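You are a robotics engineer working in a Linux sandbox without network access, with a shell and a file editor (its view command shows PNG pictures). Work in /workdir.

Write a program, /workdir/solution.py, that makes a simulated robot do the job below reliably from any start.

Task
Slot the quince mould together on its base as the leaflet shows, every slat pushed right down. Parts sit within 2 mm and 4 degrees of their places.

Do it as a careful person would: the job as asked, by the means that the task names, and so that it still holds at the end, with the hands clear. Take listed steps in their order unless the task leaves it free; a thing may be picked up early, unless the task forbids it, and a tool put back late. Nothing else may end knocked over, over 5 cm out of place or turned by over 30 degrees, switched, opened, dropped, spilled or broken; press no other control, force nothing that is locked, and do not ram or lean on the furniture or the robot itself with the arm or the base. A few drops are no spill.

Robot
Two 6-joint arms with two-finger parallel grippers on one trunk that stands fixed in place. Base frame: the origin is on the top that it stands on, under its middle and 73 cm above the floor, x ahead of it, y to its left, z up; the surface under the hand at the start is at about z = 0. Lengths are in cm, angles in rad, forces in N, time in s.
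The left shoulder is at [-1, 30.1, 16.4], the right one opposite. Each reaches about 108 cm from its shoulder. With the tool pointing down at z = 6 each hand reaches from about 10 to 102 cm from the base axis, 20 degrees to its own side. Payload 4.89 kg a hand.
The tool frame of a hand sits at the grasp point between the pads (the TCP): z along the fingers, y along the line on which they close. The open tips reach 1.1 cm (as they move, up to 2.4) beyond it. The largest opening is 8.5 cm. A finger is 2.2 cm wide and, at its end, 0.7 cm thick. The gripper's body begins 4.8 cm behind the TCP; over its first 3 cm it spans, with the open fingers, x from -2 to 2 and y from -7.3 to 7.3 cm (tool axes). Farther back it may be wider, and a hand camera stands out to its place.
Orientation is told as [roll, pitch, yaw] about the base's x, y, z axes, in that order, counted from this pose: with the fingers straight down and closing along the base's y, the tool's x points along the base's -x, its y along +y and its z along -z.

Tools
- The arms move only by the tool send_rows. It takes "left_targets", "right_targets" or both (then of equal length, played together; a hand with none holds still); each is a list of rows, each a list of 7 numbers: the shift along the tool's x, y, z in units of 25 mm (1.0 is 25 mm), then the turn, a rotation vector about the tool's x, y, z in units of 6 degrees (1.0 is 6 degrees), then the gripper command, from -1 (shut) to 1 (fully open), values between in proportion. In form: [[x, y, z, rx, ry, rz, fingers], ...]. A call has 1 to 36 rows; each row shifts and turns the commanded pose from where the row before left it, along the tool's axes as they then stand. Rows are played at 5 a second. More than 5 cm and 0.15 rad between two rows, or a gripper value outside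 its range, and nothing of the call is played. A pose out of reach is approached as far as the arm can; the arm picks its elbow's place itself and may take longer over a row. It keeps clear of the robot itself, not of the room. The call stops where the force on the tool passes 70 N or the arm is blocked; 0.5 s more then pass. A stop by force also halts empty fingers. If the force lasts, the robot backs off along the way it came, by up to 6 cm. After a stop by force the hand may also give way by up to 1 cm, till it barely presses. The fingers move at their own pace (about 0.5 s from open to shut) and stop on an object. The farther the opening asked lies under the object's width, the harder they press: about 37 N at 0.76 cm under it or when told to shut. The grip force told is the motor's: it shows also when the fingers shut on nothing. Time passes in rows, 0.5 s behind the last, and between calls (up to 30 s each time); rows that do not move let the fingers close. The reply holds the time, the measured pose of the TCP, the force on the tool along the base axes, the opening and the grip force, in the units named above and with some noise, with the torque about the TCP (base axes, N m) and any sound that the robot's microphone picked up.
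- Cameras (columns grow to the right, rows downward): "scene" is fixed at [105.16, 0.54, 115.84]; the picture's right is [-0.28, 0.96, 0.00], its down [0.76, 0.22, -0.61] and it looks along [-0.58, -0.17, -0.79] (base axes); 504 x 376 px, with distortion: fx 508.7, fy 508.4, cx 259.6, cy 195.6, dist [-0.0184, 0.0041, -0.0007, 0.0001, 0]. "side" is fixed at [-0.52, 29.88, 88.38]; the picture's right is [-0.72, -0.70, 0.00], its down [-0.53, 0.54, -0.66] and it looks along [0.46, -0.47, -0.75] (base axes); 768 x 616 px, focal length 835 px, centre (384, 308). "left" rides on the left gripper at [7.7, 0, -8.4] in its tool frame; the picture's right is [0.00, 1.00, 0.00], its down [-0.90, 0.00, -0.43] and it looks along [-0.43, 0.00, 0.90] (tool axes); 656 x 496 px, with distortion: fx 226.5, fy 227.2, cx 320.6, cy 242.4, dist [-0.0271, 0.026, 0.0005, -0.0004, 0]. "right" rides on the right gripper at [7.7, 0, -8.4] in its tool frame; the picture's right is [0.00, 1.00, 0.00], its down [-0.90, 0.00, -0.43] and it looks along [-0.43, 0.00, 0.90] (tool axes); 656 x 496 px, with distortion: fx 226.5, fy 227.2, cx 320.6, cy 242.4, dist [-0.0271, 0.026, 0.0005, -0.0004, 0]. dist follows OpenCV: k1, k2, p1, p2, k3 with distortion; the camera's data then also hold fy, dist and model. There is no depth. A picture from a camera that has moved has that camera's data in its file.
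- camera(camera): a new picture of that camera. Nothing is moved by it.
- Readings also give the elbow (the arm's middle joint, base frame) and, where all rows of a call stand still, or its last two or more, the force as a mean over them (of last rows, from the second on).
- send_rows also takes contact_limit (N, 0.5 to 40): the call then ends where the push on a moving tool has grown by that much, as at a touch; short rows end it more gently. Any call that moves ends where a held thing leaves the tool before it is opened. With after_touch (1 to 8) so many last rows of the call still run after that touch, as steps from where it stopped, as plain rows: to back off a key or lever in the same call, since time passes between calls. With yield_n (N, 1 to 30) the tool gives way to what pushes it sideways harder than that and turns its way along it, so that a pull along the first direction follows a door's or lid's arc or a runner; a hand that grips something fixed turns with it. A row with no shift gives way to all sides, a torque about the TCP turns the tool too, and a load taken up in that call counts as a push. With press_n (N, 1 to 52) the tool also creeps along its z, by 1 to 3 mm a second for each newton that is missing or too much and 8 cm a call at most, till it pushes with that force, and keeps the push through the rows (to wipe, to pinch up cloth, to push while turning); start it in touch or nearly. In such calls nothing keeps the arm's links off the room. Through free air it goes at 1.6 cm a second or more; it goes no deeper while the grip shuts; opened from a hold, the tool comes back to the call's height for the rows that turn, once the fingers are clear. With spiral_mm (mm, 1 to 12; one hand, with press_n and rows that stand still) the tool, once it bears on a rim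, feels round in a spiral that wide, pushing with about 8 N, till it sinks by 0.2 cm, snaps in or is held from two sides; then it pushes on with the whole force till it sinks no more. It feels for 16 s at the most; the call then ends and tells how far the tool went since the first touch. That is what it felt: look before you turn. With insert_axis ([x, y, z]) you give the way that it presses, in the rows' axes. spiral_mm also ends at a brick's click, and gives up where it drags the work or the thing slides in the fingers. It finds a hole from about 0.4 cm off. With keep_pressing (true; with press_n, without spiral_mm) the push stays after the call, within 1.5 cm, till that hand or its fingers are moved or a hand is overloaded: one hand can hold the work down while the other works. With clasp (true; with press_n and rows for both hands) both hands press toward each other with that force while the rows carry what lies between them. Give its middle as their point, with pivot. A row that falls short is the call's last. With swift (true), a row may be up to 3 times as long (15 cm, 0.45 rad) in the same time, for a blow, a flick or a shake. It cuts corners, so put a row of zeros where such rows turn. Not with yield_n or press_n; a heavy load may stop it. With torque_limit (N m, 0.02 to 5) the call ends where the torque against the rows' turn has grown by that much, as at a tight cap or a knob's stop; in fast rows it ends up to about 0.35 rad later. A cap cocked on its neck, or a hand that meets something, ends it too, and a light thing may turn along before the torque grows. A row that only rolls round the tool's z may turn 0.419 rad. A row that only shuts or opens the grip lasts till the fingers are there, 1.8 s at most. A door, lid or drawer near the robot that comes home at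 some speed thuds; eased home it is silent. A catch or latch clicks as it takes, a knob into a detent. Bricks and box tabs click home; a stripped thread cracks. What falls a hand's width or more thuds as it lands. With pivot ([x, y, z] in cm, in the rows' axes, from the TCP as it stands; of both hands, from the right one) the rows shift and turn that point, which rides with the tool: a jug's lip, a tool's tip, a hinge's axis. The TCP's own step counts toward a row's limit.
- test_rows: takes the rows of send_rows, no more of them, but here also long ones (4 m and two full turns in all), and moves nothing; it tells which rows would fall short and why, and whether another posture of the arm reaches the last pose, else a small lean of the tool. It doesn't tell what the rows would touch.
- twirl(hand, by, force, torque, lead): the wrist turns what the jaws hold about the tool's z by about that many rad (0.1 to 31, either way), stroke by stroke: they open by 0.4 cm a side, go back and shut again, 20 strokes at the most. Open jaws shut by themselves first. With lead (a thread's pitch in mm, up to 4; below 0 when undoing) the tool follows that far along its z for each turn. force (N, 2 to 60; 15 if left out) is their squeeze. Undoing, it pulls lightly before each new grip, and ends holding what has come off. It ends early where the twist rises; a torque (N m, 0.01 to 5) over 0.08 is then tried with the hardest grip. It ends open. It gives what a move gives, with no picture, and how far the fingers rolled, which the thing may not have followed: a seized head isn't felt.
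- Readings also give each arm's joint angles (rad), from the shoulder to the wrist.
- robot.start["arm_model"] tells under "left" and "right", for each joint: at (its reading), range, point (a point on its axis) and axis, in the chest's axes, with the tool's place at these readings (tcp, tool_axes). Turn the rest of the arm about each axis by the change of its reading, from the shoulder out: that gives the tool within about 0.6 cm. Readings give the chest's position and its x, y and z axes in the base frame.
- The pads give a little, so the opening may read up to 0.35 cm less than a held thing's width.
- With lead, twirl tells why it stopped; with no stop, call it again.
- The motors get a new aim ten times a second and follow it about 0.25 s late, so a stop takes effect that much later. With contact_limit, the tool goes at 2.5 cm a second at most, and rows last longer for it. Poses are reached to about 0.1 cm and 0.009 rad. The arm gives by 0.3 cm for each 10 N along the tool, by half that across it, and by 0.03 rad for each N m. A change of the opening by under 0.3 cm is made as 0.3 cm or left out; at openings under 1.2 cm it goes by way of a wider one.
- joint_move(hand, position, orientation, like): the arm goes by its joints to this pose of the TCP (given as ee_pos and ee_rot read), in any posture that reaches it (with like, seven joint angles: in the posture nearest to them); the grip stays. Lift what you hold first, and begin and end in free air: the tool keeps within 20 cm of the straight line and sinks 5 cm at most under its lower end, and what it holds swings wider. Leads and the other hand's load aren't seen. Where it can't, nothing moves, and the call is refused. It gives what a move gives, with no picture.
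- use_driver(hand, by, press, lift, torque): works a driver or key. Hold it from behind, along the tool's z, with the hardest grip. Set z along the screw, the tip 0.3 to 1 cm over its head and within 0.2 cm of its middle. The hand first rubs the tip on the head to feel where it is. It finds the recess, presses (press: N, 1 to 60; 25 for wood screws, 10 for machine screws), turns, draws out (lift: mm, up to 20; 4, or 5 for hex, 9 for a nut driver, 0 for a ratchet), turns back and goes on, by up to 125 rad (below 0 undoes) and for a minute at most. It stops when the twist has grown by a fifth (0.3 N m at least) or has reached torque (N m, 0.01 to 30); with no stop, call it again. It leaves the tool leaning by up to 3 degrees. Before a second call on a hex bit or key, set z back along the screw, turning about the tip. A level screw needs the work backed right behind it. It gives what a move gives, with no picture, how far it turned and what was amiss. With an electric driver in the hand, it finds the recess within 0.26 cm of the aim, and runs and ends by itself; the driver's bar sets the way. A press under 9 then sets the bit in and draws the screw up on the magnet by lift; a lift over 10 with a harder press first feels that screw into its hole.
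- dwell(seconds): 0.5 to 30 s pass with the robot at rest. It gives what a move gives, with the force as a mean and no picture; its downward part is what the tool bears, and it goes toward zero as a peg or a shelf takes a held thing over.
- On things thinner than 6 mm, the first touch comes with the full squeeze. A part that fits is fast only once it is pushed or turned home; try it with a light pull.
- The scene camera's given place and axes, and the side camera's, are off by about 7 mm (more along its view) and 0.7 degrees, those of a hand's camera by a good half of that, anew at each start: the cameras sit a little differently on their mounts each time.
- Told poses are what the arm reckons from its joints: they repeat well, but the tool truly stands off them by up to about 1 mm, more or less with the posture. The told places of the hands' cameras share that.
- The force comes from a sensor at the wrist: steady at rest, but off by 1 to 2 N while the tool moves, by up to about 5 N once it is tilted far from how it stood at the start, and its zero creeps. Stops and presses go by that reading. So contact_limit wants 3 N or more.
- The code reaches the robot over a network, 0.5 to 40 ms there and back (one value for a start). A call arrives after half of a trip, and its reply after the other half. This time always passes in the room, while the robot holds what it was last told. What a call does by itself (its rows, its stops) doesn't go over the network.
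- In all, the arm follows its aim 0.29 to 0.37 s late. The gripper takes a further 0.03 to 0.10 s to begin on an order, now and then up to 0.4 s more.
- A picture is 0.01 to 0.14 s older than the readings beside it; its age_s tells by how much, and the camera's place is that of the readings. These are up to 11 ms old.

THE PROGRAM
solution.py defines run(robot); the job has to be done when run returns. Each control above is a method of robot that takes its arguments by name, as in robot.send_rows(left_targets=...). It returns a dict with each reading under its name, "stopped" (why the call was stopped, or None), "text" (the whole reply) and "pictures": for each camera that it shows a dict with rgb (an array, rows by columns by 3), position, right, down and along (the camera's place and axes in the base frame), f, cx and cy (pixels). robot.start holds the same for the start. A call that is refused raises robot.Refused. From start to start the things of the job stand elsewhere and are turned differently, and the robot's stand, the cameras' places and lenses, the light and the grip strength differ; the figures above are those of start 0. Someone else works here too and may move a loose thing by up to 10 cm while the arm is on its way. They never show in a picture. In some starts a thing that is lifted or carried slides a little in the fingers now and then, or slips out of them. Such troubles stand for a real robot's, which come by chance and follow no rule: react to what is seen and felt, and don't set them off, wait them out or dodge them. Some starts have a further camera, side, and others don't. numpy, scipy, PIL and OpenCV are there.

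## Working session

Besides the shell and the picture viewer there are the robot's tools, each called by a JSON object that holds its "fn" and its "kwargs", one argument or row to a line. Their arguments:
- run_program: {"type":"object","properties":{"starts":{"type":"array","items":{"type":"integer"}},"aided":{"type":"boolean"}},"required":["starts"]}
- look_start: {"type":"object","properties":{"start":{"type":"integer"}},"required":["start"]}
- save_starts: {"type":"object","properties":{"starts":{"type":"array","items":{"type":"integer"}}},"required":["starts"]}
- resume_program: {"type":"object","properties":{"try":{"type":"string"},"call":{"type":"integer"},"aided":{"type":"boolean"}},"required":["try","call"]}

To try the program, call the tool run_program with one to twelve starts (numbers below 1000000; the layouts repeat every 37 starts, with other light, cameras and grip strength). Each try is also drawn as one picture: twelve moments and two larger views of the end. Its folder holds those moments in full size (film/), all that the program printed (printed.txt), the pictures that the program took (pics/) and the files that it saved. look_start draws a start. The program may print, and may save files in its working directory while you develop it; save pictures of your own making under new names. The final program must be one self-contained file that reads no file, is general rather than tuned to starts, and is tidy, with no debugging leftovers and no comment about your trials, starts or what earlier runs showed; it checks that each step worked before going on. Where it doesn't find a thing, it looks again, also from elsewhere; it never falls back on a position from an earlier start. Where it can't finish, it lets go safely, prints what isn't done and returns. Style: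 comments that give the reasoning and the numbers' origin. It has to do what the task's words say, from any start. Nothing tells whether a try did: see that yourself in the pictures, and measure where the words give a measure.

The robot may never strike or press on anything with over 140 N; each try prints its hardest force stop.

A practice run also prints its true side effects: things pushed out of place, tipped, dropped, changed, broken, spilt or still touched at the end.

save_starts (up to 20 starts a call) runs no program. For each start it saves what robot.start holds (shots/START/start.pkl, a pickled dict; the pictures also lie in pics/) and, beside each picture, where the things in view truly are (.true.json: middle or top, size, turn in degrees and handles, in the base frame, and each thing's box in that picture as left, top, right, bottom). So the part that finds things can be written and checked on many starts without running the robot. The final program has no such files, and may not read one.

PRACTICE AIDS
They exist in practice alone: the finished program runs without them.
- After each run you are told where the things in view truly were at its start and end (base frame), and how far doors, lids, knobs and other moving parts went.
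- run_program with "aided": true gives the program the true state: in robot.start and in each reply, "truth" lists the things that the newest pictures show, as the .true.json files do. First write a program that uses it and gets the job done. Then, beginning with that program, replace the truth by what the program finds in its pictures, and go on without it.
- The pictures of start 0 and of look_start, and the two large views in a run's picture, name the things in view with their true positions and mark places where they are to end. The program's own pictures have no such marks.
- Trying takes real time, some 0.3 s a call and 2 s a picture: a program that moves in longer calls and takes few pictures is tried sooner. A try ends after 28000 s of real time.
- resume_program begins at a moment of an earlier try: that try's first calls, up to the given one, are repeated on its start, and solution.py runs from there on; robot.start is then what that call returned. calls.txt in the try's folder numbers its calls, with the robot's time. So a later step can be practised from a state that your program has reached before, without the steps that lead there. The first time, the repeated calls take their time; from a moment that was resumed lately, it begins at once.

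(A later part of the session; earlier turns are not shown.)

{"fn": "run_program", "kwargs": {
  "starts": [1,6,10,7,9,11,12,13,14,15,16,17],
  "aided": true
}}

```text
start 1: the program ran to its end; ended at 216 s after 162 calls; force stops 0; side effects: none; picture: runs/010_start1/film.png
truly, at the start (base frame, cm): mould base middle [34.0, -6.6, 1.3], turned -82.0 degrees; side rail middle [32.6, 21.2, 3.4], turned 0.0 degrees; middle rail middle [32.6, 16.4, 3.4], turned 0.0 degrees; side rail middle [32.6, 11.6, 3.4], turned 0.0 degrees; end slat middle [32.4, -28.1, 3.1], turned 11.0 degrees; thin slat middle [33.3, -32.8, 3.1], turned 11.0 degrees; thin slat middle [34.2, -37.5, 3.1], turned 11.0 degrees; end slat middle [35.1, -42.3, 3.1], turned 11.0 degrees; mould leaflet middle [56.2, -12.1, 13.3], turned -91.0 degrees; slat holder middle [33.8, -35.2, 0.9], turned -79.0 degrees; spinner crank middle [105.0, 7.6, 20.9], turned to -0.0 degrees (shut 0.0, open 360.0); rail holder middle [32.6, 16.4, 0.9], turned -90.0 degrees; spinner lid middle [105.0, 3.2, 15.7], turned to -0.0 degrees (shut 0.0, open 100.0)
truly, at the end (base frame, cm): mould base middle [34.0, -6.6, 1.3], turned -82.0 degrees; side rail middle [39.6, -5.8, 4.5], turned -82.0 degrees; middle rail middle [34.0, -6.6, 4.5], turned -82.0 degrees; side rail middle [28.4, -7.3, 4.5], turned -82.0 degrees; end slat middle [32.4, -27.9, 3.1], turned 11.0 degrees; thin slat middle [35.5, -30.4, 2.1], turned 11.0 degrees; thin slat middle [34.2, -37.5, 3.1], turned 11.0 degrees; end slat middle [35.1, -42.2, 3.1], turned 11.0 degrees; slat holder middle [33.8, -35.2, 0.9], turned -79.0 degrees; mould leaflet middle [56.2, -12.1, 13.3], turned -91.0 degrees
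truly, parts that move: spinner crank turns from 0 (shut) to 360 (open) degrees: -0 at the start, -0 to -0 on the way, -0 at the end; spinner lid turns from 0 (shut) to 100 (open) degrees: -0 at the start, -0 to -0 on the way, -0 at the end
Not done: a thin slat could not be taken

start 6: the program ran to its end; ended at 300 s after 236 calls; force stops 0; side effects: none; picture: runs/010_start6/film.png
truly, at the start (base frame, cm): mould base middle [27.8, -9.1, 1.3], turned -124.0 degrees; side rail middle [32.6, 21.2, 3.4], turned 0.0 degrees; middle rail middle [32.6, 16.4, 3.4], turned 0.0 degrees; side rail middle [32.6, 11.6, 3.4], turned 0.0 degrees; end slat middle [32.7, -29.1, 3.1], turned -1.0 degrees; thin slat middle [32.6, -33.9, 3.1], turned -1.0 degrees; thin slat middle [32.5, -38.7, 3.1], turned -1.0 degrees; end slat middle [32.4, -43.5, 3.1], turned -1.0 degrees; mould leaflet middle [55.5, -20.7, 13.3], turned -89.0 degrees; slat holder middle [32.6, -36.3, 0.9], turned -91.0 degrees; rail holder middle [32.6, 16.4, 0.9], turned -90.0 degrees
truly, at the end (base frame, cm): mould base middle [27.8, -9.1, 1.3], turned -124.0 degrees; side rail middle [23.2, -5.9, 4.5], turned 56.0 degrees; middle rail middle [27.8, -9.1, 4.5], turned 56.0 degrees; side rail middle [32.4, -12.2, 4.5], turned 56.0 degrees; end slat middle [22.6, -16.8, 4.9], turned -34.0 degrees; thin slat middle [26.1, -11.6, 4.9], turned -34.0 degrees; thin slat middle [29.5, -6.5, 4.9], turned -34.0 degrees; end slat middle [33.1, -1.4, 4.9], turned -34.0 degrees; mould leaflet middle [55.5, -20.7, 13.3], turned -89.0 degrees; slat holder middle [32.6, -36.2, 0.9], turned -91.0 degrees

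start 10: the program ran to its end; ended at 219 s after 180 calls; force stops 0; side effects: none; picture: runs/010_start10/film.png
truly, at the start (base frame, cm): mould base middle [22.9, -11.6, 1.3], turned -91.0 degrees; side rail middle [22.6, 21.2, 3.4], turned 0.0 degrees; middle rail middle [22.6, 16.4, 3.4], turned 0.0 degrees; side rail middle [22.6, 11.6, 3.4], turned 0.0 degrees; end slat middle [24.0, -29.8, 3.1], turned 0.0 degrees; thin slat middle [24.0, -34.6, 3.1], turned 0.0 degrees; thin slat middle [24.0, -39.4, 3.1], turned 0.0 degrees; end slat middle [24.0, -44.2, 3.1], turned 0.0 degrees; mould leaflet middle [46.1, -13.7, 13.3], turned -91.0 degrees; rail holder middle [22.6, 16.4, 0.9], turned -90.0 degrees; spinner lid middle [95.0, 3.2, 15.7], turned to -0.0 degrees (shut 0.0, open 100.0)
truly, at the end (base frame, cm): mould base middle [22.9, -11.6, 1.3], turned -91.0 degrees; side rail middle [28.5, -11.8, 4.5], turned 89.0 degrees; middle rail middle [22.8, -11.6, 4.5], turned 89.0 degrees; side rail middle [17.2, -11.6, 4.5], turned 89.0 degrees; end slat middle [24.0, -29.8, 3.1], turned 0.0 degrees; thin slat middle [24.0, -34.6, 3.1], turned 0.0 degrees; thin slat middle [24.0, -39.4, 3.1], turned 0.0 degrees; end slat middle [24.0, -44.2, 3.1], turned 0.0 degrees; slat holder middle [24.0, -37.0, 0.9], turned -90.0 degrees; mould leaflet middle [46.1, -13.7, 13.3], turned -91.0 degrees
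truly, parts that move: spinner lid turns from 0 (shut) to 100 (open) degrees: -0 at the start, -0 to -0 on the way, -0 at the end
Not done: a thin slat could not be taken

start 7: the program ran to its end; ended at 289 s after 220 calls; force stops 0; side effects: quince slat is still touched; picture: runs/010_start7/film.png
truly, at the start (base frame, cm): mould base middle [33.4, -7.2, 1.3], turned -98.0 degrees; side rail middle [32.6, 21.2, 3.4], turned 0.0 degrees; middle rail middle [32.6, 16.4, 3.4], turned 0.0 degrees; side rail middle [32.6, 11.6, 3.4], turned 0.0 degrees; end slat middle [34.5, -29.5, 3.1], turned 4.0 degrees; thin slat middle [34.8, -34.3, 3.1], turned 4.0 degrees; thin slat middle [35.2, -39.1, 3.1], turned 4.0 degrees; end slat middle [35.5, -43.8, 3.1], turned 4.0 degrees; mould leaflet middle [56.3, -8.7, 13.3], turned -91.0 degrees; slat holder middle [35.0, -36.7, 0.9], turned -86.0 degrees; rail holder middle [32.6, 16.4, 0.9], turned -90.0 degrees
truly, at the end (base frame, cm): mould base middle [33.4, -7.3, 1.3], turned -98.0 degrees; side rail middle [27.9, -6.5, 4.5], turned 82.0 degrees; middle rail middle [33.4, -7.3, 4.5], turned 82.0 degrees; side rail middle [39.0, -8.0, 4.5], turned 82.0 degrees; end slat middle [32.2, -16.5, 4.9], turned -8.0 degrees; thin slat middle [33.0, -10.3, 4.9], turned -7.0 degrees; thin slat middle [33.8, -4.2, 4.9], turned -8.0 degrees; end slat middle [34.7, -29.3, 28.3], turned 0.0 degrees; slat holder middle [35.0, -36.5, 0.9], turned -86.0 degrees; mould leaflet middle [56.3, -8.7, 13.3], turned -91.0 degrees
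Not done: the base was not found

start 9: the program ran to its end; ended at 312 s after 252 calls; force stops 0; side effects: none; picture: runs/010_start9/film.png
truly, at the start (base frame, cm): mould base middle [37.0, -7.6, 1.3], turned -107.0 degrees; side rail middle [37.6, 21.2, 3.4], turned 0.0 degrees; middle rail middle [37.6, 16.4, 3.4], turned 0.0 degrees; side rail middle [37.6, 11.6, 3.4], turned 0.0 degrees; end slat middle [38.8, -29.9, 3.1], turned 0.0 degrees; thin slat middle [38.8, -34.7, 3.1], turned 0.0 degrees; thin slat middle [38.9, -39.5, 3.1], turned 0.0 degrees; end slat middle [38.9, -44.3, 3.1], turned 0.0 degrees; mould leaflet middle [61.4, -10.0, 13.3], turned -91.0 degrees; rail holder middle [37.6, 16.4, 0.9], turned -90.0 degrees; slat holder middle [38.8, -37.1, 0.9], turned -90.0 degrees
truly, at the end (base frame, cm): mould base middle [37.0, -7.6, 1.3], turned -107.0 degrees; side rail middle [31.7, -6.0, 4.5], turned 73.0 degrees; middle rail middle [37.0, -7.6, 4.5], turned 73.0 degrees; side rail middle [42.4, -9.2, 4.5], turned 73.0 degrees; end slat middle [34.3, -16.5, 4.9], turned -17.0 degrees; thin slat middle [36.1, -10.5, 4.9], turned -17.0 degrees; thin slat middle [37.9, -4.7, 4.9], turned -17.0 degrees; end slat middle [39.7, 1.3, 4.9], turned -17.0 degrees; slat holder middle [38.9, -37.0, 0.9], turned -90.0 degrees

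start 11: the program ran to its end; ended at 290 s after 236 calls; force stops 0; side effects: none; picture: runs/010_start11/film.png
truly, at the start (base frame, cm): mould base middle [31.3, -8.4, 1.3], turned 103.0 degrees; side rail middle [32.6, 21.2, 3.4], turned 0.0 degrees; middle rail middle [32.6, 16.4, 3.4], turned 0.0 degrees; side rail middle [32.6, 11.6, 3.4], turned 0.0 degrees; end slat middle [32.2, -29.6, 3.1], turned -15.0 degrees; thin slat middle [31.0, -34.3, 3.1], turned -15.0 degrees; thin slat middle [29.8, -38.9, 3.1], turned -15.0 degrees; end slat middle [28.6, -43.6, 3.1], turned -15.0 degrees; mould leaflet middle [55.8, -15.4, 13.3], turned -90.0 degrees; slat holder middle [30.4, -36.6, 0.9], turned -105.0 degrees; rail holder middle [32.6, 16.4, 0.9], turned -90.0 degrees
truly, at the end (base frame, cm): mould base middle [31.3, -8.3, 1.3], turned 103.0 degrees; side rail middle [36.7, -7.1, 4.5], turned -77.0 degrees; middle rail middle [31.3, -8.4, 4.5], turned -77.0 degrees; side rail middle [25.8, -9.6, 4.5], turned -77.0 degrees; end slat middle [29.2, 0.7, 4.9], turned 13.0 degrees; thin slat middle [30.6, -5.3, 4.9], turned 13.0 degrees; thin slat middle [32.0, -11.4, 4.9], turned 13.0 degrees; end slat middle [33.3, -17.4, 4.9], turned 13.0 degrees; slat holder middle [30.4, -36.6, 0.9], turned -105.0 degrees; mould leaflet middle [55.8, -15.4, 13.3], turned -90.0 degrees

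start 12: the program ran to its end; ended at 300 s after 250 calls; force stops 0; side effects: none; picture: runs/010_start12/film.png
truly, at the start (base frame, cm): mould base middle [34.9, -8.6, 1.3], turned 53.0 degrees; side rail middle [37.6, 21.2, 3.4], turned 0.0 degrees; middle rail middle [37.6, 16.4, 3.4], turned 0.0 degrees; side rail middle [37.6, 11.6, 3.4], turned 0.0 degrees; end slat middle [38.6, -28.6, 3.1], turned -2.0 degrees; thin slat middle [38.4, -33.4, 3.1], turned -2.0 degrees; thin slat middle [38.2, -38.2, 3.1], turned -2.0 degrees; end slat middle [38.0, -43.0, 3.1], turned -2.0 degrees; slat holder middle [38.3, -35.8, 0.9], turned -92.0 degrees; mould leaflet middle [60.5, -10.0, 13.3], turned -90.0 degrees; rail holder middle [37.6, 16.4, 0.9], turned -90.0 degrees
truly, at the end (base frame, cm): mould base middle [34.9, -8.6, 1.3], turned 53.0 degrees; side rail middle [30.4, -5.3, 4.5], turned 53.0 degrees; middle rail middle [34.9, -8.6, 4.5], turned 53.0 degrees; side rail middle [39.4, -12.0, 4.5], turned 53.0 degrees; end slat middle [29.4, -16.1, 4.9], turned -37.0 degrees; thin slat middle [33.1, -11.1, 4.9], turned -37.0 degrees; thin slat middle [36.8, -6.1, 4.9], turned -37.0 degrees; end slat middle [40.5, -1.2, 4.9], turned -37.0 degrees; slat holder middle [38.3, -35.8, 0.9], turned -92.0 degrees

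start 13: the program ran to its end; ended at 295 s after 240 calls; force stops 0; side effects: none; picture: runs/010_start13/film.png
truly, at the start (base frame, cm): mould base middle [32.8, -7.8, 1.3], turned -88.0 degrees; side rail middle [32.6, 21.2, 3.4], turned 0.0 degrees; middle rail middle [32.6, 16.4, 3.4], turned 0.0 degrees; side rail middle [32.6, 11.6, 3.4], turned 0.0 degrees; end slat middle [33.8, -29.6, 3.1], turned -7.0 degrees; thin slat middle [33.3, -34.4, 3.1], turned -7.0 degrees; thin slat middle [32.7, -39.1, 3.1], turned -7.0 degrees; end slat middle [32.1, -43.9, 3.1], turned -7.0 degrees; mould leaflet middle [55.5, -10.0, 13.3], turned -90.0 degrees; rail holder middle [32.6, 16.4, 0.9], turned -90.0 degrees; slat holder middle [33.0, -36.8, 0.9], turned -97.0 degrees
truly, at the end (base frame, cm): mould base middle [32.8, -7.8, 1.3], turned -88.0 degrees; side rail middle [38.4, -7.6, 4.5], turned -88.0 degrees; middle rail middle [32.8, -7.8, 4.5], turned -88.0 degrees; side rail middle [27.2, -8.0, 4.5], turned -88.0 degrees; end slat middle [32.5, 1.6, 4.9], turned 2.0 degrees; thin slat middle [32.7, -4.7, 4.9], turned 2.0 degrees; thin slat middle [32.9, -10.9, 4.9], turned 2.0 degrees; end slat middle [33.2, -17.1, 4.9], turned 2.0 degrees; slat holder middle [33.0, -36.8, 0.9], turned -97.0 degrees

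start 14: the program ran to its end; ended at 115 s after 86 calls; force stops 0; side effects: quince rail is still touched; picture: runs/010_start14/film.png
truly, at the start (base frame, cm): mould base middle [33.2, -6.5, 1.3], turned -87.0 degrees; side rail middle [32.6, 21.2, 3.4], turned 0.0 degrees; middle rail middle [32.6, 16.4, 3.4], turned 0.0 degrees; side rail middle [32.6, 11.6, 3.4], turned 0.0 degrees; end slat middle [33.0, -30.5, 3.1], turned -18.0 degrees; thin slat middle [31.5, -35.1, 3.1], turned -18.0 degrees; thin slat middle [30.0, -39.7, 3.1], turned -18.0 degrees; end slat middle [28.5, -44.2, 3.1], turned -18.0 degrees; mould leaflet middle [56.3, -11.3, 13.3], turned -91.0 degrees; slat holder middle [30.8, -37.4, 0.9], turned -108.0 degrees; rail holder middle [32.6, 16.4, 0.9], turned -90.0 degrees
truly, at the end (base frame, cm): mould base middle [33.2, -6.5, 1.3], turned -87.0 degrees; side rail middle [32.6, 21.2, 3.4], turned 0.0 degrees; middle rail middle [33.1, -6.1, 6.3], turned -87.0 degrees; side rail middle [32.6, 11.6, 3.4], turned 0.0 degrees; end slat middle [33.0, -30.5, 3.1], turned -18.0 degrees; thin slat middle [31.5, -35.1, 3.1], turned -18.0 degrees; thin slat middle [30.0, -39.7, 3.1], turned -18.0 degrees; end slat middle [28.5, -44.2, 3.1], turned -18.0 degrees; mould leaflet middle [56.3, -11.3, 13.3], turned -91.0 degrees; rail holder middle [32.6, 16.4, 0.9], turned -90.0 degrees; slat holder middle [30.8, -37.4, 0.9], turned -108.0 degrees
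Not done: a middle rail did not enter its groove

start 15: the program ran to its end; ended at 312 s after 246 calls; force stops 0; side effects: none; picture: runs/010_start15/film.png
truly, at the start (base frame, cm): mould base middle [30.1, -10.7, 1.3], turned -63.0 degrees; side rail middle [32.6, 21.2, 3.4], turned 0.0 degrees; middle rail middle [32.6, 16.4, 3.4], turned 0.0 degrees; side rail middle [32.6, 11.6, 3.4], turned 0.0 degrees; end slat middle [34.0, -29.8, 3.1], turned 0.0 degrees; thin slat middle [34.0, -34.6, 3.1], turned 0.0 degrees; thin slat middle [34.0, -39.4, 3.1], turned 0.0 degrees; end slat middle [34.0, -44.2, 3.1], turned 0.0 degrees; mould leaflet middle [55.5, -10.0, 13.3], turned -90.0 degrees; rail holder middle [32.6, 16.4, 0.9], turned -90.0 degrees; slat holder middle [34.0, -37.0, 0.9], turned -90.0 degrees
truly, at the end (base frame, cm): mould base middle [30.1, -10.7, 1.3], turned -63.0 degrees; side rail middle [35.1, -8.2, 4.5], turned -63.0 degrees; middle rail middle [30.1, -10.7, 4.5], turned -63.0 degrees; side rail middle [25.1, -13.2, 4.5], turned -63.0 degrees; end slat middle [25.9, -2.4, 4.9], turned 27.0 degrees; thin slat middle [28.7, -7.9, 4.9], turned 27.0 degrees; thin slat middle [31.6, -13.5, 4.9], turned 27.0 degrees; end slat middle [34.4, -19.0, 4.9], turned 27.0 degrees; slat holder middle [34.0, -37.1, 0.9], turned -90.0 degrees

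start 16: the program ran to its end; ended at 308 s after 248 calls; force stops 0; side effects: none; picture: runs/010_start16/film.png
truly, at the start (base frame, cm): mould base middle [27.3, -10.9, 1.3], turned -81.0 degrees; side rail middle [27.6, 21.2, 3.4], turned 0.0 degrees; middle rail middle [27.6, 16.4, 3.4], turned 0.0 degrees; side rail middle [27.6, 11.6, 3.4], turned 0.0 degrees; end slat middle [30.0, -30.1, 3.1], turned 2.0 degrees; thin slat middle [30.1, -34.9, 3.1], turned 2.0 degrees; thin slat middle [30.3, -39.7, 3.1], turned 2.0 degrees; end slat middle [30.4, -44.5, 3.1], turned 2.0 degrees; mould leaflet middle [50.9, -11.9, 13.3], turned -91.0 degrees; rail holder middle [27.6, 16.4, 0.9], turned -90.0 degrees; slat holder middle [30.2, -37.3, 0.9], turned -88.0 degrees
truly, at the end (base frame, cm): mould base middle [27.3, -10.9, 1.3], turned -81.0 degrees; side rail middle [32.8, -10.0, 4.5], turned -81.0 degrees; middle rail middle [27.3, -10.9, 4.5], turned -81.0 degrees; side rail middle [21.8, -11.8, 4.5], turned -81.0 degrees; end slat middle [25.7, -1.8, 4.9], turned 9.0 degrees; thin slat middle [26.8, -7.8, 4.9], turned 9.0 degrees; thin slat middle [27.8, -13.9, 4.9], turned 9.0 degrees; end slat middle [28.8, -20.1, 4.9], turned 9.0 degrees; slat holder middle [30.2, -37.3, 0.9], turned -88.0 degrees

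start 17: the program ran to its end; ended at 310 s after 254 calls; force stops 0; side effects: none; picture: runs/010_start17/film.png
truly, at the start (base frame, cm): mould base middle [28.7, -10.4, 1.3], turned -147.0 degrees; side rail middle [32.6, 21.2, 3.4], turned 0.0 degrees; middle rail middle [32.6, 16.4, 3.4], turned 0.0 degrees; side rail middle [32.6, 11.6, 3.4], turned 0.0 degrees; end slat middle [33.9, -28.8, 3.1], turned 0.0 degrees; thin slat middle [33.9, -33.6, 3.1], turned 0.0 degrees; thin slat middle [33.9, -38.4, 3.1], turned 0.0 degrees; end slat middle [33.8, -43.2, 3.1], turned 0.0 degrees; mould leaflet middle [56.0, -11.8, 13.3], turned -90.0 degrees; rail holder middle [32.6, 16.4, 0.9], turned -90.0 degrees; slat holder middle [33.9, -36.0, 0.9], turned -90.0 degrees
truly, at the end (base frame, cm): mould base middle [28.7, -10.4, 1.3], turned -147.0 degrees; side rail middle [25.7, -5.7, 4.5], turned 33.0 degrees; middle rail middle [28.7, -10.4, 4.5], turned 33.0 degrees; side rail middle [31.7, -15.1, 4.5], turned 33.0 degrees; end slat middle [20.8, -15.4, 4.9], turned -57.0 degrees; thin slat middle [26.1, -12.0, 4.9], turned -57.0 degrees; thin slat middle [31.3, -8.8, 4.9], turned -57.0 degrees; end slat middle [36.5, -5.4, 4.9], turned -57.0 degrees; slat holder middle [33.9, -36.0, 0.9], turned -90.0 degrees
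```

```bash
cd /workdir
for k in 1 6 7 9 10 11 12 13 14 15 16 17; do echo "== $k"; grep -E "SLID|DROPPED|STOP|NOTE|SHORT" runs/010_start$k/log.txt | cut -c1-260; done
```

```text
== 1
NOTE 1.3 left joints allow a turn about the tool's z of [3.316, -2.618]
NOTE 4.7 left joints allow a turn about the tool's z of [2.443, -3.491]
NOTE 6.0 right joints allow a turn about the tool's z of [3.665, -2.269]
NOTE 7.4 right joints allow a turn about the tool's z of [3.491, -2.443]
NOTE 9.1 right joints allow a turn about the tool's z of [3.491, -2.443]
NOTE 12.3 right joints allow a turn about the tool's z of [2.269, -3.84]
NOTE 16.1 right joints allow a turn about the tool's z of [1.222, -4.887]
NOTE 19.3 right joints allow a turn about the tool's z of [2.269, -3.665]
NOTE 21.0 right joints allow a turn about the tool's z of [2.618, -3.491]
NOTE 24.1 right joints allow a turn about the tool's z of [3.665, -2.269]
NOTE 25.3 right joints allow a turn about the tool's z of [3.665, -2.269]
NOTE 29.4 right joints allow a turn about the tool's z of [3.491, -2.443]
NOTE 31.2 left joints allow a turn about the tool's z of [2.443, -3.491]
NOTE 34.6 left joints allow a turn about the tool's z of [3.84, -2.094]
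NOTE 37.6 left joints allow a turn about the tool's z of [2.443, -3.491]
NOTE 40.6 left joints allow a turn about the tool's z of [3.665, -2.269]
NOTE 42.2 left joints allow a turn about the tool's z of [3.84, -2.094]
NOTE 45.2 left joints allow a turn about the tool's z of [5.061, -0.873]
NOTE 49.1 left joints allow a turn about the tool's z of [3.316, -2.793]
NOTE 52.2 left joints allow a turn about the tool's z of [3.316, -2.618]
NOTE 53.2 left joints allow a turn about the tool's z of [3.316, -2.618]
NOTE 55.2 left joints allow a turn about the tool's z of [3.316, -2.618]
NOTE 56.8 left joints allow a turn about the tool's z of [3.316, -2.618]
NOTE 58.3 left joints allow a turn about the tool's z of [3.316, -2.618]
NOTE 62.1 left joints allow a turn about the tool's z of [2.269, -3.665]
NOTE 63.5 left joints allow a turn about the tool's z of [2.269, -3.665]
NOTE 64.8 left joints allow a turn about the tool's z of [2.269, -3.665]
NOTE 66.3 left joints allow a turn about the tool's z of [2.269, -3.665]
NOTE 67.5 left joints allow a turn about the tool's z of [2.269, -3.665]
NOTE 68.5 left joints allow a turn about the tool's z of [2.269, -3.665]
NOTE 69.8 left joints allow a turn about the tool's z of [2.269, -3.665]
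NOTE 71.4 left joints allow a turn about the tool's z of [2.443, -3.665]
NOTE 72.7 left joints allow a turn about the tool's z of [2.443, -3.665]
NOTE 74.1 left joints allow a turn about the tool's z of [2.443, -3.665]
NOTE 75.4 left joints allow a turn about the tool's z of [2.443, -3.665]
NOTE 76.3 left joints allow a turn about the tool's z of [2.443, -3.665]
NOTE 77.5 left joints allow a turn about the tool's z of [2.443, -3.665]
NOTE 79.4 left joints allow a turn about the tool's z of [2.443, -3.665]
NOTE 80.8 left joints allow a turn about the tool's z of [2.443, -3.665]
NOTE 85.0 left joints allow a turn about the tool's z of [3.491, -2.443]
NOTE 86.0 left joints allow a turn about the tool's z of [3.491, -2.443]
NOTE 88.2 left joints allow a turn about the tool's z of [3.491, -2.443]
NOTE 89.9 left joints allow a turn about the tool's z of [3.491, -2.443]
NOTE 91.5 left joints allow a turn about the tool's z of [3.491, -2.443]
NOTE 95.3 left joints allow a turn about the tool's z of [2.443, -3.491]
NOTE 96.7 left joints allow a turn about the tool's z of [2.443, -3.491]
NOTE 98.0 left joints allow a turn about the tool's z of [2.443, -3.491]
NOTE 99.5 left joints allow a turn about the tool's z of [2.443, -3.491]
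NOTE 100.7 left joints allow a turn about the tool's z of [2.443, -3.491]
NOTE 101.8 left joints allow a turn about the tool's z of [2.443, -3.491]
NOTE 103.0 left joints allow a turn about the tool's z of [2.443, -3.491]
NOTE 104.7 left joints allow a turn about the tool's z of [2.443, -3.491]
NOTE 105.9 left joints allow a turn about the tool's z of [2.443, -3.491]
NOTE 107.3 left joints allow a turn about the tool's z of [2.443, -3.491]
NOTE 108.6 left joints allow a turn about the tool's z of [2.443, -3.491]
NOTE 109.5 left joints allow a turn about the tool's z of [2.443, -3.491]
NOTE 110.8 left joints allow a turn about the tool's z of [2.443, -3.491]
NOTE 112.2 left joints allow a turn about the tool's z of [2.443, -3.491]
NOTE 113.7 left joints allow a turn about the tool's z of [2.443, -3.491]
NOTE 117.8 left joints allow a turn about the tool's z of [3.316, -2.793]
NOTE 118.8 left joints allow a turn about the tool's z of [3.316, -2.793]
NOTE 121.0 left joints allow a turn about the tool's z of [3.316, -2.793]
NOTE 122.5 left joints allow a turn about the tool's z of [3.316, -2.793]
NOTE 124.0 left joints allow a turn about the tool's z of [3.316, -2.793]
NOTE 127.8 left joints allow a turn about the tool's z of [2.269, -3.665]
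NOTE 129.2 left joints allow a turn about the tool's z of [2.269, -3.665]
NOTE 130.5 left joints allow a turn about the tool's z of [2.269, -3.665]
NOTE 132.0 left joints allow a turn about the tool's z of [2.269, -3.665]
NOTE 133.2 left joints allow a turn about the tool's z of [2.269, -3.665]
NOTE 134.3 left joints allow a turn about the tool's z of [2.269, -3.665]
NOTE 135.5 left joints allow a turn about the tool's z of [2.269, -3.665]
NOTE 137.2 left joints allow a turn about the tool's z of [2.269, -3.665]
NOTE 138.4 left joints allow a turn about the tool's z of [2.269, -3.665]
NOTE 139.8 left joints allow a turn about the tool's z of [2.269, -3.665]
NOTE 141.1 left joints allow a turn about the tool's z of [2.269, -3.665]
NOTE 142.0 left joints allow a turn about the tool's z of [2.269, -3.665]
NOTE 143.3 left joints allow a turn about the tool's z of [2.269, -3.665]
NOTE 144.7 left joints allow a turn about the tool's z of [2.269, -3.665]
NOTE 146.2 left joints allow a turn about the tool's z of [2.269, -3.665]
NOTE 147.5 left joints allow a turn about the tool's z of [2.269, -3.665]
NOTE 153.0 left joints allow a turn about the tool's z of [2.443, -3.491]
NOTE 154.7 right joints allow a turn about the tool's z of [3.491, -2.443]
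NOTE 156.7 right joints allow a turn about the tool's z of [2.793, -3.316]
NOTE 159.9 right joints allow a turn about the tool's z of [3.316, -2.618]
NOTE 160.9 right joints allow a turn about the tool's z of [3.316, -2.618]
NOTE 162.9 right joints allow a turn about the tool's z of [3.316, -2.618]
NOTE 164.5 right joints allow a turn about the tool's z of [3.316, -2.618]
NOTE 166.0 right joints allow a turn about the tool's z of [3.316, -2.618]
NOTE 167.9 right joints allow a turn about the tool's z of [2.967, -2.967]
NOTE 167.9 stopped in row 7 (right hand) the held thing left the tool; the commanded pose is now the measured one
STOP right stopped in row 7 (right hand): the held thing left the tool; the commanded pose is now the measured one
DROPPED thin slat (35.89 -21.38 14.57 | -0.1 -0.3 9.7)
NOTE 170.0 right joints allow a turn about the tool's z of [2.443, -3.491]
NOTE 172.3 right joints allow a turn about the tool's z of [1.571, -4.363]
NOTE 175.8 right joints allow a turn about the tool's z of [3.142, -2.793]
NOTE 178.3 right joints allow a turn about the tool's z of [3.142, -2.793]
NOTE 180.8 right joints allow a turn about the tool's z of [2.443, -3.491]
NOTE 184.5 right joints allow a turn about the tool's z of [4.014, -1.92]
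NOTE 186.8 right joints allow a turn about the tool's z of [3.316, -2.618]
NOTE 190.0 right joints allow a turn about the tool's z of [3.316, -2.793]
NOTE 192.1 right joints allow a turn about the tool's z of [3.316, -2.618]
NOTE 195.3 right joints allow a turn about the tool's z of [3.316, -2.793]
NOTE 197.4 right joints allow a turn about the tool's z of [3.316, -2.618]
NOTE 200.6 right joints allow a turn about the tool's z of [3.316, -2.793]
NOTE 202.8 right joints allow a turn about the tool's z of [3.316, -2.618]
NOTE 205.9 right joints allow a turn about the tool's z of [3.316, -2.793]
NOTE 208.0 right joints allow a turn about the tool's z of [3.316, -2.618]
NOTE 211.1 right joints allow a turn about the tool's z of [3.316, -2.793]
NOTE 213.2 right joints allow a turn about the tool's z of [3.316, -2.618]
NOTE 216.3 right joints allow a turn about the tool's z of [3.316, -2.793]
== 6
NOTE 1.1 left joints allow a turn about the tool's z of [3.491, -2.443]
NOTE 5.2 left joints allow a turn about the tool's z of [2.443, -3.491]
NOTE 6.2 right joints allow a turn about the tool's z of [3.491, -2.443]
NOTE 7.9 right joints allow a turn about the tool's z of [3.491, -2.443]
NOTE 9.6 right joints allow a turn about the tool's z of [3.491, -2.443]
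NOTE 12.8 right joints allow a turn about the tool's z of [2.269, -3.84]
NOTE 16.7 right joints allow a turn about the tool's z of [1.047, -4.887]
NOTE 19.7 right joints allow a turn about the tool's z of [2.269, -3.665]
NOTE 22.1 right joints allow a turn about the tool's z of [2.443, -3.491]
NOTE 25.3 right joints allow a turn about the tool's z of [3.665, -2.443]
NOTE 27.2 right joints allow a turn about the tool's z of [3.665, -2.443]
NOTE 31.4 right joints allow a turn about the tool's z of [3.491, -2.443]
NOTE 33.1 left joints allow a turn about the tool's z of [2.443, -3.491]
NOTE 36.8 left joints allow a turn about the tool's z of [3.84, -2.094]
NOTE 39.8 left joints allow a turn about the tool's z of [2.618, -3.316]
NOTE 43.1 left joints allow a turn about the tool's z of [3.84, -2.094]
NOTE 44.7 left joints allow a turn about the tool's z of [4.014, -2.094]
NOTE 47.9 left joints allow a turn about the tool's z of [5.236, -0.873]
NOTE 51.8 left joints allow a turn about the tool's z of [3.316, -2.793]
NOTE 54.9 left joints allow a turn about the tool's z of [3.316, -2.618]
NOTE 55.9 left joints allow a turn about the tool's z of [3.316, -2.618]
NOTE 57.9 left joints allow a turn about the tool's z of [3.316, -2.618]
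NOTE 59.5 left joints allow a turn about the tool's z of [3.316, -2.618]
NOTE 61.0 left joints allow a turn about the tool's z of [3.316, -2.618]
NOTE 64.1 left joints allow a turn about the tool's z of [4.887, -1.047]
 SLID 14 (0.25 0.05 0.17 | -0.1 4.1 -0.1) 0.72 91
NOTE 69.9 left joints allow a turn about the tool's z of [4.887, -1.047]
NOTE 71.3 left joints allow a turn about the tool's z of [4.887, -1.047]
NOTE 72.6 left joints allow a turn about the tool's z of [4.887, -1.047]
NOTE 74.1 left joints allow a turn about the tool's z of [4.887, -1.047]
NOTE 75.4 left joints allow a turn about the tool's z of [4.887, -1.047]
NOTE 76.4 left joints allow a turn about the tool's z of [4.887, -1.047]
NOTE 77.7 left joints allow a turn about the tool's z of [4.887, -1.047]
NOTE 79.4 left joints allow a turn about the tool's z of [4.887, -1.047]
NOTE 80.6 left joints allow a turn about the tool's z of [4.887, -1.047]
NOTE 82.1 left joints allow a turn about the tool's z of [4.887, -1.047]
NOTE 83.4 left joints allow a turn about the tool's z of [4.887, -1.047]
NOTE 84.3 left joints allow a turn about the tool's z of [4.887, -1.047]
NOTE 85.6 left joints allow a turn about the tool's z of [4.887, -1.047]
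NOTE 87.0 left joints allow a turn about the tool's z of [4.887, -1.047]
NOTE 88.5 left joints allow a turn about the tool's z of [4.887, -1.047]
NOTE 91.7 left joints allow a turn about the tool's z of [3.491, -2.443]
NOTE 92.6 left joints allow a turn about the tool's z of [3.491, -2.443]
NOTE 94.7 left joints allow a turn about the tool's z of [3.491, -2.443]
NOTE 96.2 left joints allow a turn about the tool's z of [3.491, -2.443]
NOTE 97.8 left joints allow a turn about the tool's z of [3.491, -2.443]
NOTE 100.8 left joints allow a turn about the tool's z of [4.887, -1.047]
NOTE 102.2 left joints allow a turn about the tool's z of [4.887, -1.047]
NOTE 103.6 left joints allow a turn about the tool's z of [4.887, -1.047]
NOTE 105.0 left joints allow a turn about the tool's z of [4.887, -1.047]
NOTE 106.3 left joints allow a turn about the tool's z of [4.887, -1.047]
NOTE 107.3 left joints allow a turn about the tool's z of [4.887, -1.047]
NOTE 108.6 left joints allow a turn about the tool's z of [4.887, -1.047]
NOTE 110.3 left joints allow a turn about the tool's z of [4.887, -1.047]
NOTE 111.5 left joints allow a turn about the tool's z of [4.887, -1.047]
NOTE 113.0 left joints allow a turn about the tool's z of [4.887, -1.047]
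NOTE 114.3 left joints allow a turn about the tool's z of [4.887, -1.047]
NOTE 115.2 left joints allow a turn about the tool's z of [4.887, -1.047]
NOTE 116.5 left joints allow a turn about the tool's z of [4.887, -1.047]
NOTE 117.9 left joints allow a turn about the tool's z of [4.887, -1.047]
NOTE 119.4 left joints allow a turn about the tool's z of [4.887, -1.047]
NOTE 123.0 left joints allow a turn about the tool's z of [3.316, -2.793]
NOTE 123.9 left joints allow a turn about the tool's z of [3.316, -2.793]
NOTE 126.0 left joints allow a turn about the tool's z of [3.316, -2.793]
NOTE 127.5 left joints allow a turn about the tool's z of [3.316, -2.793]
NOTE 129.3 left joints allow a turn about the tool's z of [3.316, -2.793]
NOTE 132.3 left joints allow a turn about the tool's z of [4.887, -1.047]
NOTE 133.7 left joints allow a turn about the tool's z of [4.887, -1.047]
NOTE 135.1 left joints allow a turn about the tool's z of [4.887, -1.047]
NOTE 136.4 left joints allow a turn about the tool's z of [4.887, -1.047]
NOTE 137.9 left joints allow a turn about the tool's z of [4.887, -1.047]
NOTE 139.2 left joints allow a turn about the tool's z of [4.887, -1.047]
NOTE 140.2 left joints allow a turn about the tool's z of [4.887, -1.047]
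NOTE 141.5 left joints allow a turn about the tool's z of [4.887, -1.047]
NOTE 143.1 left joints allow a turn about the tool's z of [4.887, -1.047]
NOTE 144.4 left joints allow a turn about the tool's z of [4.887, -1.047]
NOTE 145.9 left joints allow a turn about the tool's z of [4.887, -1.047]
NOTE 147.1 left joints allow a turn about the tool's z of [4.887, -1.047]
NOTE 148.1 left joints allow a turn about the tool's z of [4.887, -1.047]
NOTE 149.3 left joints allow a turn about the tool's z of [4.887, -1.047]
NOTE 151.2 left joints allow a turn about the tool's z of [4.887, -1.047]
NOTE 152.7 left joints allow a turn about the tool's z of [4.887, -1.047]
NOTE 154.0 left joints allow a turn about the tool's z of [4.887, -1.047]
NOTE 158.7 left joints allow a turn about the tool's z of [2.443, -3.491]
NOTE 160.4 right joints allow a turn about the tool's z of [3.491, -2.443]
NOTE 162.4 right joints allow a turn about the tool's z of [2.793, -3.316]
NOTE 165.9 right joints allow a turn about the tool's z of [3.142, -2.793]
NOTE 166.9 right joints allow a turn about the tool's z of [3.142, -2.793]
NOTE 169.2 right joints allow a turn about the tool's z of [3.142, -2.793]
NOTE 170.7 right joints allow a turn about the tool's z of [3.142, -2.793]
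NOTE 172.3 right joints allow a turn about the tool's z of [3.142, -2.793]
NOTE 174.9 right joints allow a turn about the tool's z of [1.92, -4.189]
NOTE 176.3 right joints allow a turn about the tool's z of [1.92, -4.189]
< truncated lines 207-1875 >
NOTE 292.1 right joints allow a turn about the tool's z of [2.793, -3.142]
NOTE 293.3 right joints allow a turn about the tool's z of [2.793, -3.142]
NOTE 294.6 right joints allow a turn about the tool's z of [2.793, -3.142]
NOTE 295.9 right joints allow a turn about the tool's z of [2.793, -3.142]
NOTE 296.9 right joints allow a turn about the tool's z of [2.793, -3.142]
NOTE 298.2 right joints allow a turn about the tool's z of [2.793, -3.142]
NOTE 299.1 right joints allow a turn about the tool's z of [2.793, -3.142]
NOTE 301.4 right joints allow a turn about the tool's z of [2.793, -3.142]
NOTE 302.9 right joints allow a turn about the tool's z of [2.793, -3.142]
NOTE 304.2 right joints allow a turn about the tool's z of [2.793, -3.142]
NOTE 307.9 right joints allow a turn about the tool's z of [3.491, -2.443]
== 17
NOTE 1.5 left joints allow a turn about the tool's z of [3.491, -2.443]
NOTE 5.3 left joints allow a turn about the tool's z of [2.443, -3.491]
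NOTE 6.7 right joints allow a turn about the tool's z of [3.491, -2.443]
NOTE 8.0 right joints allow a turn about the tool's z of [3.491, -2.443]
NOTE 9.6 right joints allow a turn about the tool's z of [3.491, -2.443]
NOTE 12.8 right joints allow a turn about the tool's z of [2.269, -3.84]
NOTE 16.7 right joints allow a turn about the tool's z of [1.222, -4.712]
NOTE 19.8 right joints allow a turn about the tool's z of [2.269, -3.665]
NOTE 21.4 right joints allow a turn about the tool's z of [2.618, -3.491]
NOTE 24.6 right joints allow a turn about the tool's z of [3.665, -2.269]
NOTE 25.7 right joints allow a turn about the tool's z of [3.665, -2.269]
NOTE 29.6 right joints allow a turn about the tool's z of [3.491, -2.443]
NOTE 31.2 left joints allow a turn about the tool's z of [2.443, -3.491]
NOTE 34.8 left joints allow a turn about the tool's z of [3.84, -2.094]
NOTE 37.8 left joints allow a turn about the tool's z of [2.618, -3.316]
NOTE 40.9 left joints allow a turn about the tool's z of [3.84, -2.094]
NOTE 42.5 left joints allow a turn about the tool's z of [3.84, -2.094]
NOTE 45.4 left joints allow a turn about the tool's z of [5.236, -0.873]
NOTE 49.2 left joints allow a turn about the tool's z of [3.316, -2.793]
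NOTE 52.3 left joints allow a turn about the tool's z of [3.316, -2.618]
NOTE 53.3 left joints allow a turn about the tool's z of [3.316, -2.618]
NOTE 55.3 left joints allow a turn about the tool's z of [3.316, -2.618]
NOTE 56.8 left joints allow a turn about the tool's z of [3.316, -2.618]
NOTE 58.3 left joints allow a turn about the tool's z of [3.316, -2.618]
NOTE 61.1 left joints allow a turn about the tool's z of [4.538, -1.396]
NOTE 62.5 left joints allow a turn about the tool's z of [4.538, -1.396]
NOTE 63.8 left joints allow a turn about the tool's z of [4.538, -1.396]
NOTE 65.3 left joints allow a turn about the tool's z of [4.538, -1.396]
NOTE 66.5 left joints allow a turn about the tool's z of [4.538, -1.396]
NOTE 67.5 left joints allow a turn about the tool's z of [4.538, -1.396]
NOTE 68.8 left joints allow a turn about the tool's z of [4.538, -1.396]
NOTE 70.4 left joints allow a turn about the tool's z of [4.538, -1.571]
NOTE 71.6 left joints allow a turn about the tool's z of [4.538, -1.571]
NOTE 73.0 left joints allow a turn about the tool's z of [4.538, -1.571]
NOTE 74.3 left joints allow a turn about the tool's z of [4.538, -1.571]
NOTE 75.2 left joints allow a turn about the tool's z of [4.538, -1.571]
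NOTE 76.4 left joints allow a turn about the tool's z of [4.538, -1.571]
NOTE 77.9 left joints allow a turn about the tool's z of [4.538, -1.571]
NOTE 79.3 left joints allow a turn about the tool's z of [4.538, -1.571]
NOTE 82.2 left joints allow a turn about the tool's z of [3.491, -2.443]
NOTE 83.2 left joints allow a turn about the tool's z of [3.491, -2.443]
NOTE 85.2 left joints allow a turn about the tool's z of [3.491, -2.443]
NOTE 86.7 left joints allow a turn about the tool's z of [3.491, -2.443]
NOTE 88.2 left joints allow a turn about the tool's z of [3.491, -2.443]
NOTE 91.1 left joints allow a turn about the tool's z of [4.538, -1.396]
NOTE 92.4 left joints allow a turn about the tool's z of [4.538, -1.396]
NOTE 93.8 left joints allow a turn about the tool's z of [4.538, -1.396]
NOTE 95.1 left joints allow a turn about the tool's z of [4.538, -1.396]
NOTE 96.5 left joints allow a turn about the tool's z of [4.538, -1.396]
NOTE 97.8 left joints allow a turn about the tool's z of [4.538, -1.396]
NOTE 98.8 left joints allow a turn about the tool's z of [4.538, -1.396]
NOTE 100.0 left joints allow a turn about the tool's z of [4.538, -1.396]
NOTE 101.7 left joints allow a turn about the tool's z of [4.538, -1.396]
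NOTE 102.9 left joints allow a turn about the tool's z of [4.538, -1.396]
NOTE 104.3 left joints allow a turn about the tool's z of [4.538, -1.396]
NOTE 105.6 left joints allow a turn about the tool's z of [4.538, -1.396]
NOTE 106.5 left joints allow a turn about the tool's z of [4.538, -1.396]
NOTE 107.7 left joints allow a turn about the tool's z of [4.538, -1.396]
NOTE 109.1 left joints allow a turn about the tool's z of [4.538, -1.396]
NOTE 110.6 left joints allow a turn about the tool's z of [4.538, -1.396]
NOTE 114.1 left joints allow a turn about the tool's z of [3.316, -2.793]
NOTE 115.1 left joints allow a turn about the tool's z of [3.316, -2.793]
NOTE 117.1 left joints allow a turn about the tool's z of [3.316, -2.793]
NOTE 118.6 left joints allow a turn about the tool's z of [3.316, -2.793]
NOTE 120.1 left joints allow a turn about the tool's z of [3.316, -2.793]
NOTE 123.0 left joints allow a turn about the tool's z of [4.538, -1.396]
NOTE 124.3 left joints allow a turn about the tool's z of [4.538, -1.396]
NOTE 125.6 left joints allow a turn about the tool's z of [4.538, -1.396]
NOTE 127.0 left joints allow a turn about the tool's z of [4.538, -1.396]
NOTE 128.3 left joints allow a turn about the tool's z of [4.538, -1.396]
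NOTE 129.7 left joints allow a turn about the tool's z of [4.538, -1.396]
NOTE 131.0 left joints allow a turn about the tool's z of [4.538, -1.396]
NOTE 132.0 left joints allow a turn about the tool's z of [4.538, -1.396]
NOTE 133.2 left joints allow a turn about the tool's z of [4.538, -1.396]
NOTE 134.9 left joints allow a turn about the tool's z of [4.538, -1.571]
NOTE 136.1 left joints allow a turn about the tool's z of [4.538, -1.571]
NOTE 137.1 left joints allow a turn about the tool's z of [4.538, -1.571]
NOTE 138.8 left joints allow a turn about the tool's z of [4.538, -1.396]
NOTE 140.1 left joints allow a turn about the tool's z of [4.538, -1.396]
NOTE 141.4 left joints allow a turn about the tool's z of [4.538, -1.396]
NOTE 142.9 left joints allow a turn about the tool's z of [4.538, -1.396]
NOTE 144.1 left joints allow a turn about the tool's z of [4.538, -1.396]
NOTE 145.1 left joints allow a turn about the tool's z of [4.538, -1.396]
NOTE 146.4 left joints allow a turn about the tool's z of [4.538, -1.396]
NOTE 148.0 left joints allow a turn about the tool's z of [4.538, -1.571]
NOTE 149.2 left joints allow a turn about the tool's z of [4.538, -1.571]
NOTE 150.7 left joints allow a turn about the tool's z of [4.538, -1.571]
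NOTE 151.9 left joints allow a turn about the tool's z of [4.538, -1.571]
NOTE 152.8 left joints allow a turn about the tool's z of [4.538, -1.571]
NOTE 154.0 left joints allow a turn about the tool's z of [4.538, -1.571]
NOTE 155.5 left joints allow a turn about the tool's z of [4.538, -1.571]
NOTE 156.9 left joints allow a turn about the tool's z of [4.538, -1.571]
NOTE 158.2 left joints allow a turn about the tool's z of [4.538, -1.571]
NOTE 163.7 left joints allow a turn about the tool's z of [2.443, -3.491]
NOTE 165.4 right joints allow a turn about the tool's z of [3.491, -2.443]
NOTE 167.4 right joints allow a turn about the tool's z of [2.793, -3.316]
NOTE 170.8 right joints allow a turn about the tool's z of [3.142, -2.793]
NOTE 171.7 right joints allow a turn about the tool's z of [3.142, -2.793]
NOTE 173.8 right joints allow a turn about the tool's z of [3.142, -2.793]
NOTE 175.3 right joints allow a turn about the tool's z of [3.142, -2.793]
NOTE 177.0 right joints allow a turn about the tool's z of [3.142, -2.793]
NOTE 180.0 right joints allow a turn about the tool's z of [1.396, -4.538]
NOTE 181.3 right joints allow a turn about the tool's z of [1.396, -4.538]
NOTE 182.7 right joints allow a turn about the tool's z of [1.396, -4.538]
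NOTE 185.1 right joints allow a turn about the tool's z of [1.396, -4.538]
NOTE 186.3 right joints allow a turn about the tool's z of [1.396, -4.538]
NOTE 187.4 right joints allow a turn about the tool's z of [1.396, -4.538]
NOTE 188.6 right joints allow a turn about the tool's z of [1.396, -4.538]
NOTE 190.0 right joints allow a turn about the tool's z of [1.396, -4.538]
NOTE 191.3 right joints allow a turn about the tool's z of [1.396, -4.538]
NOTE 192.5 right joints allow a turn about the tool's z of [1.396, -4.538]
NOTE 193.7 right joints allow a turn about the tool's z of [1.396, -4.538]
NOTE 194.8 right joints allow a turn about the tool's z of [1.396, -4.538]
NOTE 196.0 right joints allow a turn about the tool's z of [1.396, -4.538]
NOTE 196.9 right joints allow a turn about the tool's z of [1.396, -4.538]
NOTE 198.5 right joints allow a turn about the tool's z of [1.396, -4.538]
NOTE 200.0 right joints allow a turn about the tool's z of [1.396, -4.538]
NOTE 203.1 right joints allow a turn about the tool's z of [3.316, -2.618]
NOTE 204.0 right joints allow a turn about the tool's z of [3.316, -2.618]
NOTE 206.3 right joints allow a turn about the tool's z of [3.316, -2.618]
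NOTE 207.8 right joints allow a turn about the tool's z of [3.316, -2.618]
NOTE 209.5 right joints allow a turn about the tool's z of [3.316, -2.618]
NOTE 212.5 right joints allow a turn about the tool's z of [1.396, -4.538]
NOTE 213.8 right joints allow a turn about the tool's z of [1.396, -4.538]
NOTE 215.2 right joints allow a turn about the tool's z of [1.396, -4.538]
NOTE 216.5 right joints allow a turn about the tool's z of [1.396, -4.538]
NOTE 218.9 right joints allow a turn about the tool's z of [1.396, -4.538]
NOTE 220.2 right joints allow a turn about the tool's z of [1.396, -4.538]
NOTE 221.2 right joints allow a turn about the tool's z of [1.396, -4.538]
NOTE 222.4 right joints allow a turn about the tool's z of [1.396, -4.538]
NOTE 223.9 right joints allow a turn about the tool's z of [1.396, -4.538]
NOTE 225.1 right joints allow a turn about the tool's z of [1.396, -4.538]
NOTE 226.3 right joints allow a turn about the tool's z of [1.396, -4.538]
NOTE 227.6 right joints allow a turn about the tool's z of [1.396, -4.538]
NOTE 228.6 right joints allow a turn about the tool's z of [1.396, -4.538]
NOTE 229.8 right joints allow a turn about the tool's z of [1.396, -4.538]
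NOTE 230.7 right joints allow a turn about the tool's z of [1.396, -4.538]
NOTE 232.2 right joints allow a turn about the tool's z of [1.396, -4.538]
NOTE 233.6 right joints allow a turn about the tool's z of [1.396, -4.538]
NOTE 236.9 right joints allow a turn about the tool's z of [2.967, -2.967]
NOTE 237.9 right joints allow a turn about the tool's z of [2.967, -2.967]
NOTE 239.9 right joints allow a turn about the tool's z of [2.967, -2.967]
NOTE 241.4 right joints allow a turn about the tool's z of [2.967, -2.967]
NOTE 243.1 right joints allow a turn about the tool's z of [2.967, -2.967]
NOTE 246.2 right joints allow a turn about the tool's z of [1.396, -4.538]
NOTE 247.5 right joints allow a turn about the tool's z of [1.396, -4.538]
NOTE 248.9 right joints allow a turn about the tool's z of [1.396, -4.538]
NOTE 251.3 right joints allow a turn about the tool's z of [1.396, -4.538]
NOTE 252.5 right joints allow a turn about the tool's z of [1.396, -4.538]
NOTE 253.6 right joints allow a turn about the tool's z of [1.396, -4.538]
NOTE 254.8 right joints allow a turn about the tool's z of [1.396, -4.538]
NOTE 256.2 right joints allow a turn about the tool's z of [1.396, -4.538]
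NOTE 257.5 right joints allow a turn about the tool's z of [1.396, -4.538]
NOTE 258.7 right joints allow a turn about the tool's z of [1.396, -4.538]
NOTE 259.9 right joints allow a turn about the tool's z of [1.396, -4.538]
NOTE 261.1 right joints allow a turn about the tool's z of [1.396, -4.538]
NOTE 261.1 stopped in row 2 (right hand) the force on the tool changed by as much as was asked; the commanded pose now lies on the row's line, as far along as the tool got
STOP right stopped in row 2 (right hand): the force on the tool changed by as much as was asked; the commanded pose now lies on the row's line, as far along as the tool got
NOTE 262.4 right joints allow a turn about the tool's z of [1.396, -4.538]
NOTE 263.3 right joints allow a turn about the tool's z of [1.396, -4.538]
NOTE 264.7 right joints allow a turn about the tool's z of [1.396, -4.538]
NOTE 266.2 right joints allow a turn about the tool's z of [1.396, -4.538]
NOTE 269.3 right joints allow a turn about the tool's z of [3.491, -2.443]
NOTE 270.2 right joints allow a turn about the tool's z of [3.491, -2.443]
NOTE 272.3 right joints allow a turn about the tool's z of [3.491, -2.443]
NOTE 273.8 right joints allow a turn about the tool's z of [3.491, -2.443]
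NOTE 275.3 right joints allow a turn about the tool's z of [3.491, -2.443]
NOTE 278.5 right joints allow a turn about the tool's z of [1.396, -4.538]
 SLID 63 (-2.86 0.01 0.11 | 0.1 -5.4 0.2) 0.92 107
NOTE 283.5 right joints allow a turn about the tool's z of [1.571, -4.538]
NOTE 284.8 right joints allow a turn about the tool's z of [1.571, -4.538]
NOTE 286.2 right joints allow a turn about the tool's z of [1.571, -4.538]
NOTE 287.5 right joints allow a turn about the tool's z of [1.571, -4.538]
NOTE 289.9 right joints allow a turn about the tool's z of [1.571, -4.538]
NOTE 291.2 right joints allow a turn about the tool's z of [1.571, -4.538]
NOTE 292.2 right joints allow a turn about the tool's z of [1.571, -4.538]
NOTE 293.4 right joints allow a turn about the tool's z of [1.571, -4.538]
NOTE 294.9 right joints allow a turn about the tool's z of [1.571, -4.538]
NOTE 296.1 right joints allow a turn about the tool's z of [1.571, -4.538]
NOTE 297.3 right joints allow a turn about the tool's z of [1.571, -4.538]
NOTE 298.6 right joints allow a turn about the tool's z of [1.571, -4.538]
NOTE 299.6 right joints allow a turn about the tool's z of [1.571, -4.538]
NOTE 300.8 right joints allow a turn about the tool's z of [1.571, -4.538]
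NOTE 301.7 right joints allow a turn about the tool's z of [1.571, -4.538]
NOTE 303.1 right joints allow a turn about the tool's z of [1.571, -4.538]
NOTE 304.6 right joints allow a turn about the tool's z of [1.571, -4.538]
NOTE 305.9 right joints allow a turn about the tool's z of [1.571, -4.538]
NOTE 309.8 right joints allow a turn about the tool's z of [3.491, -2.443]
```

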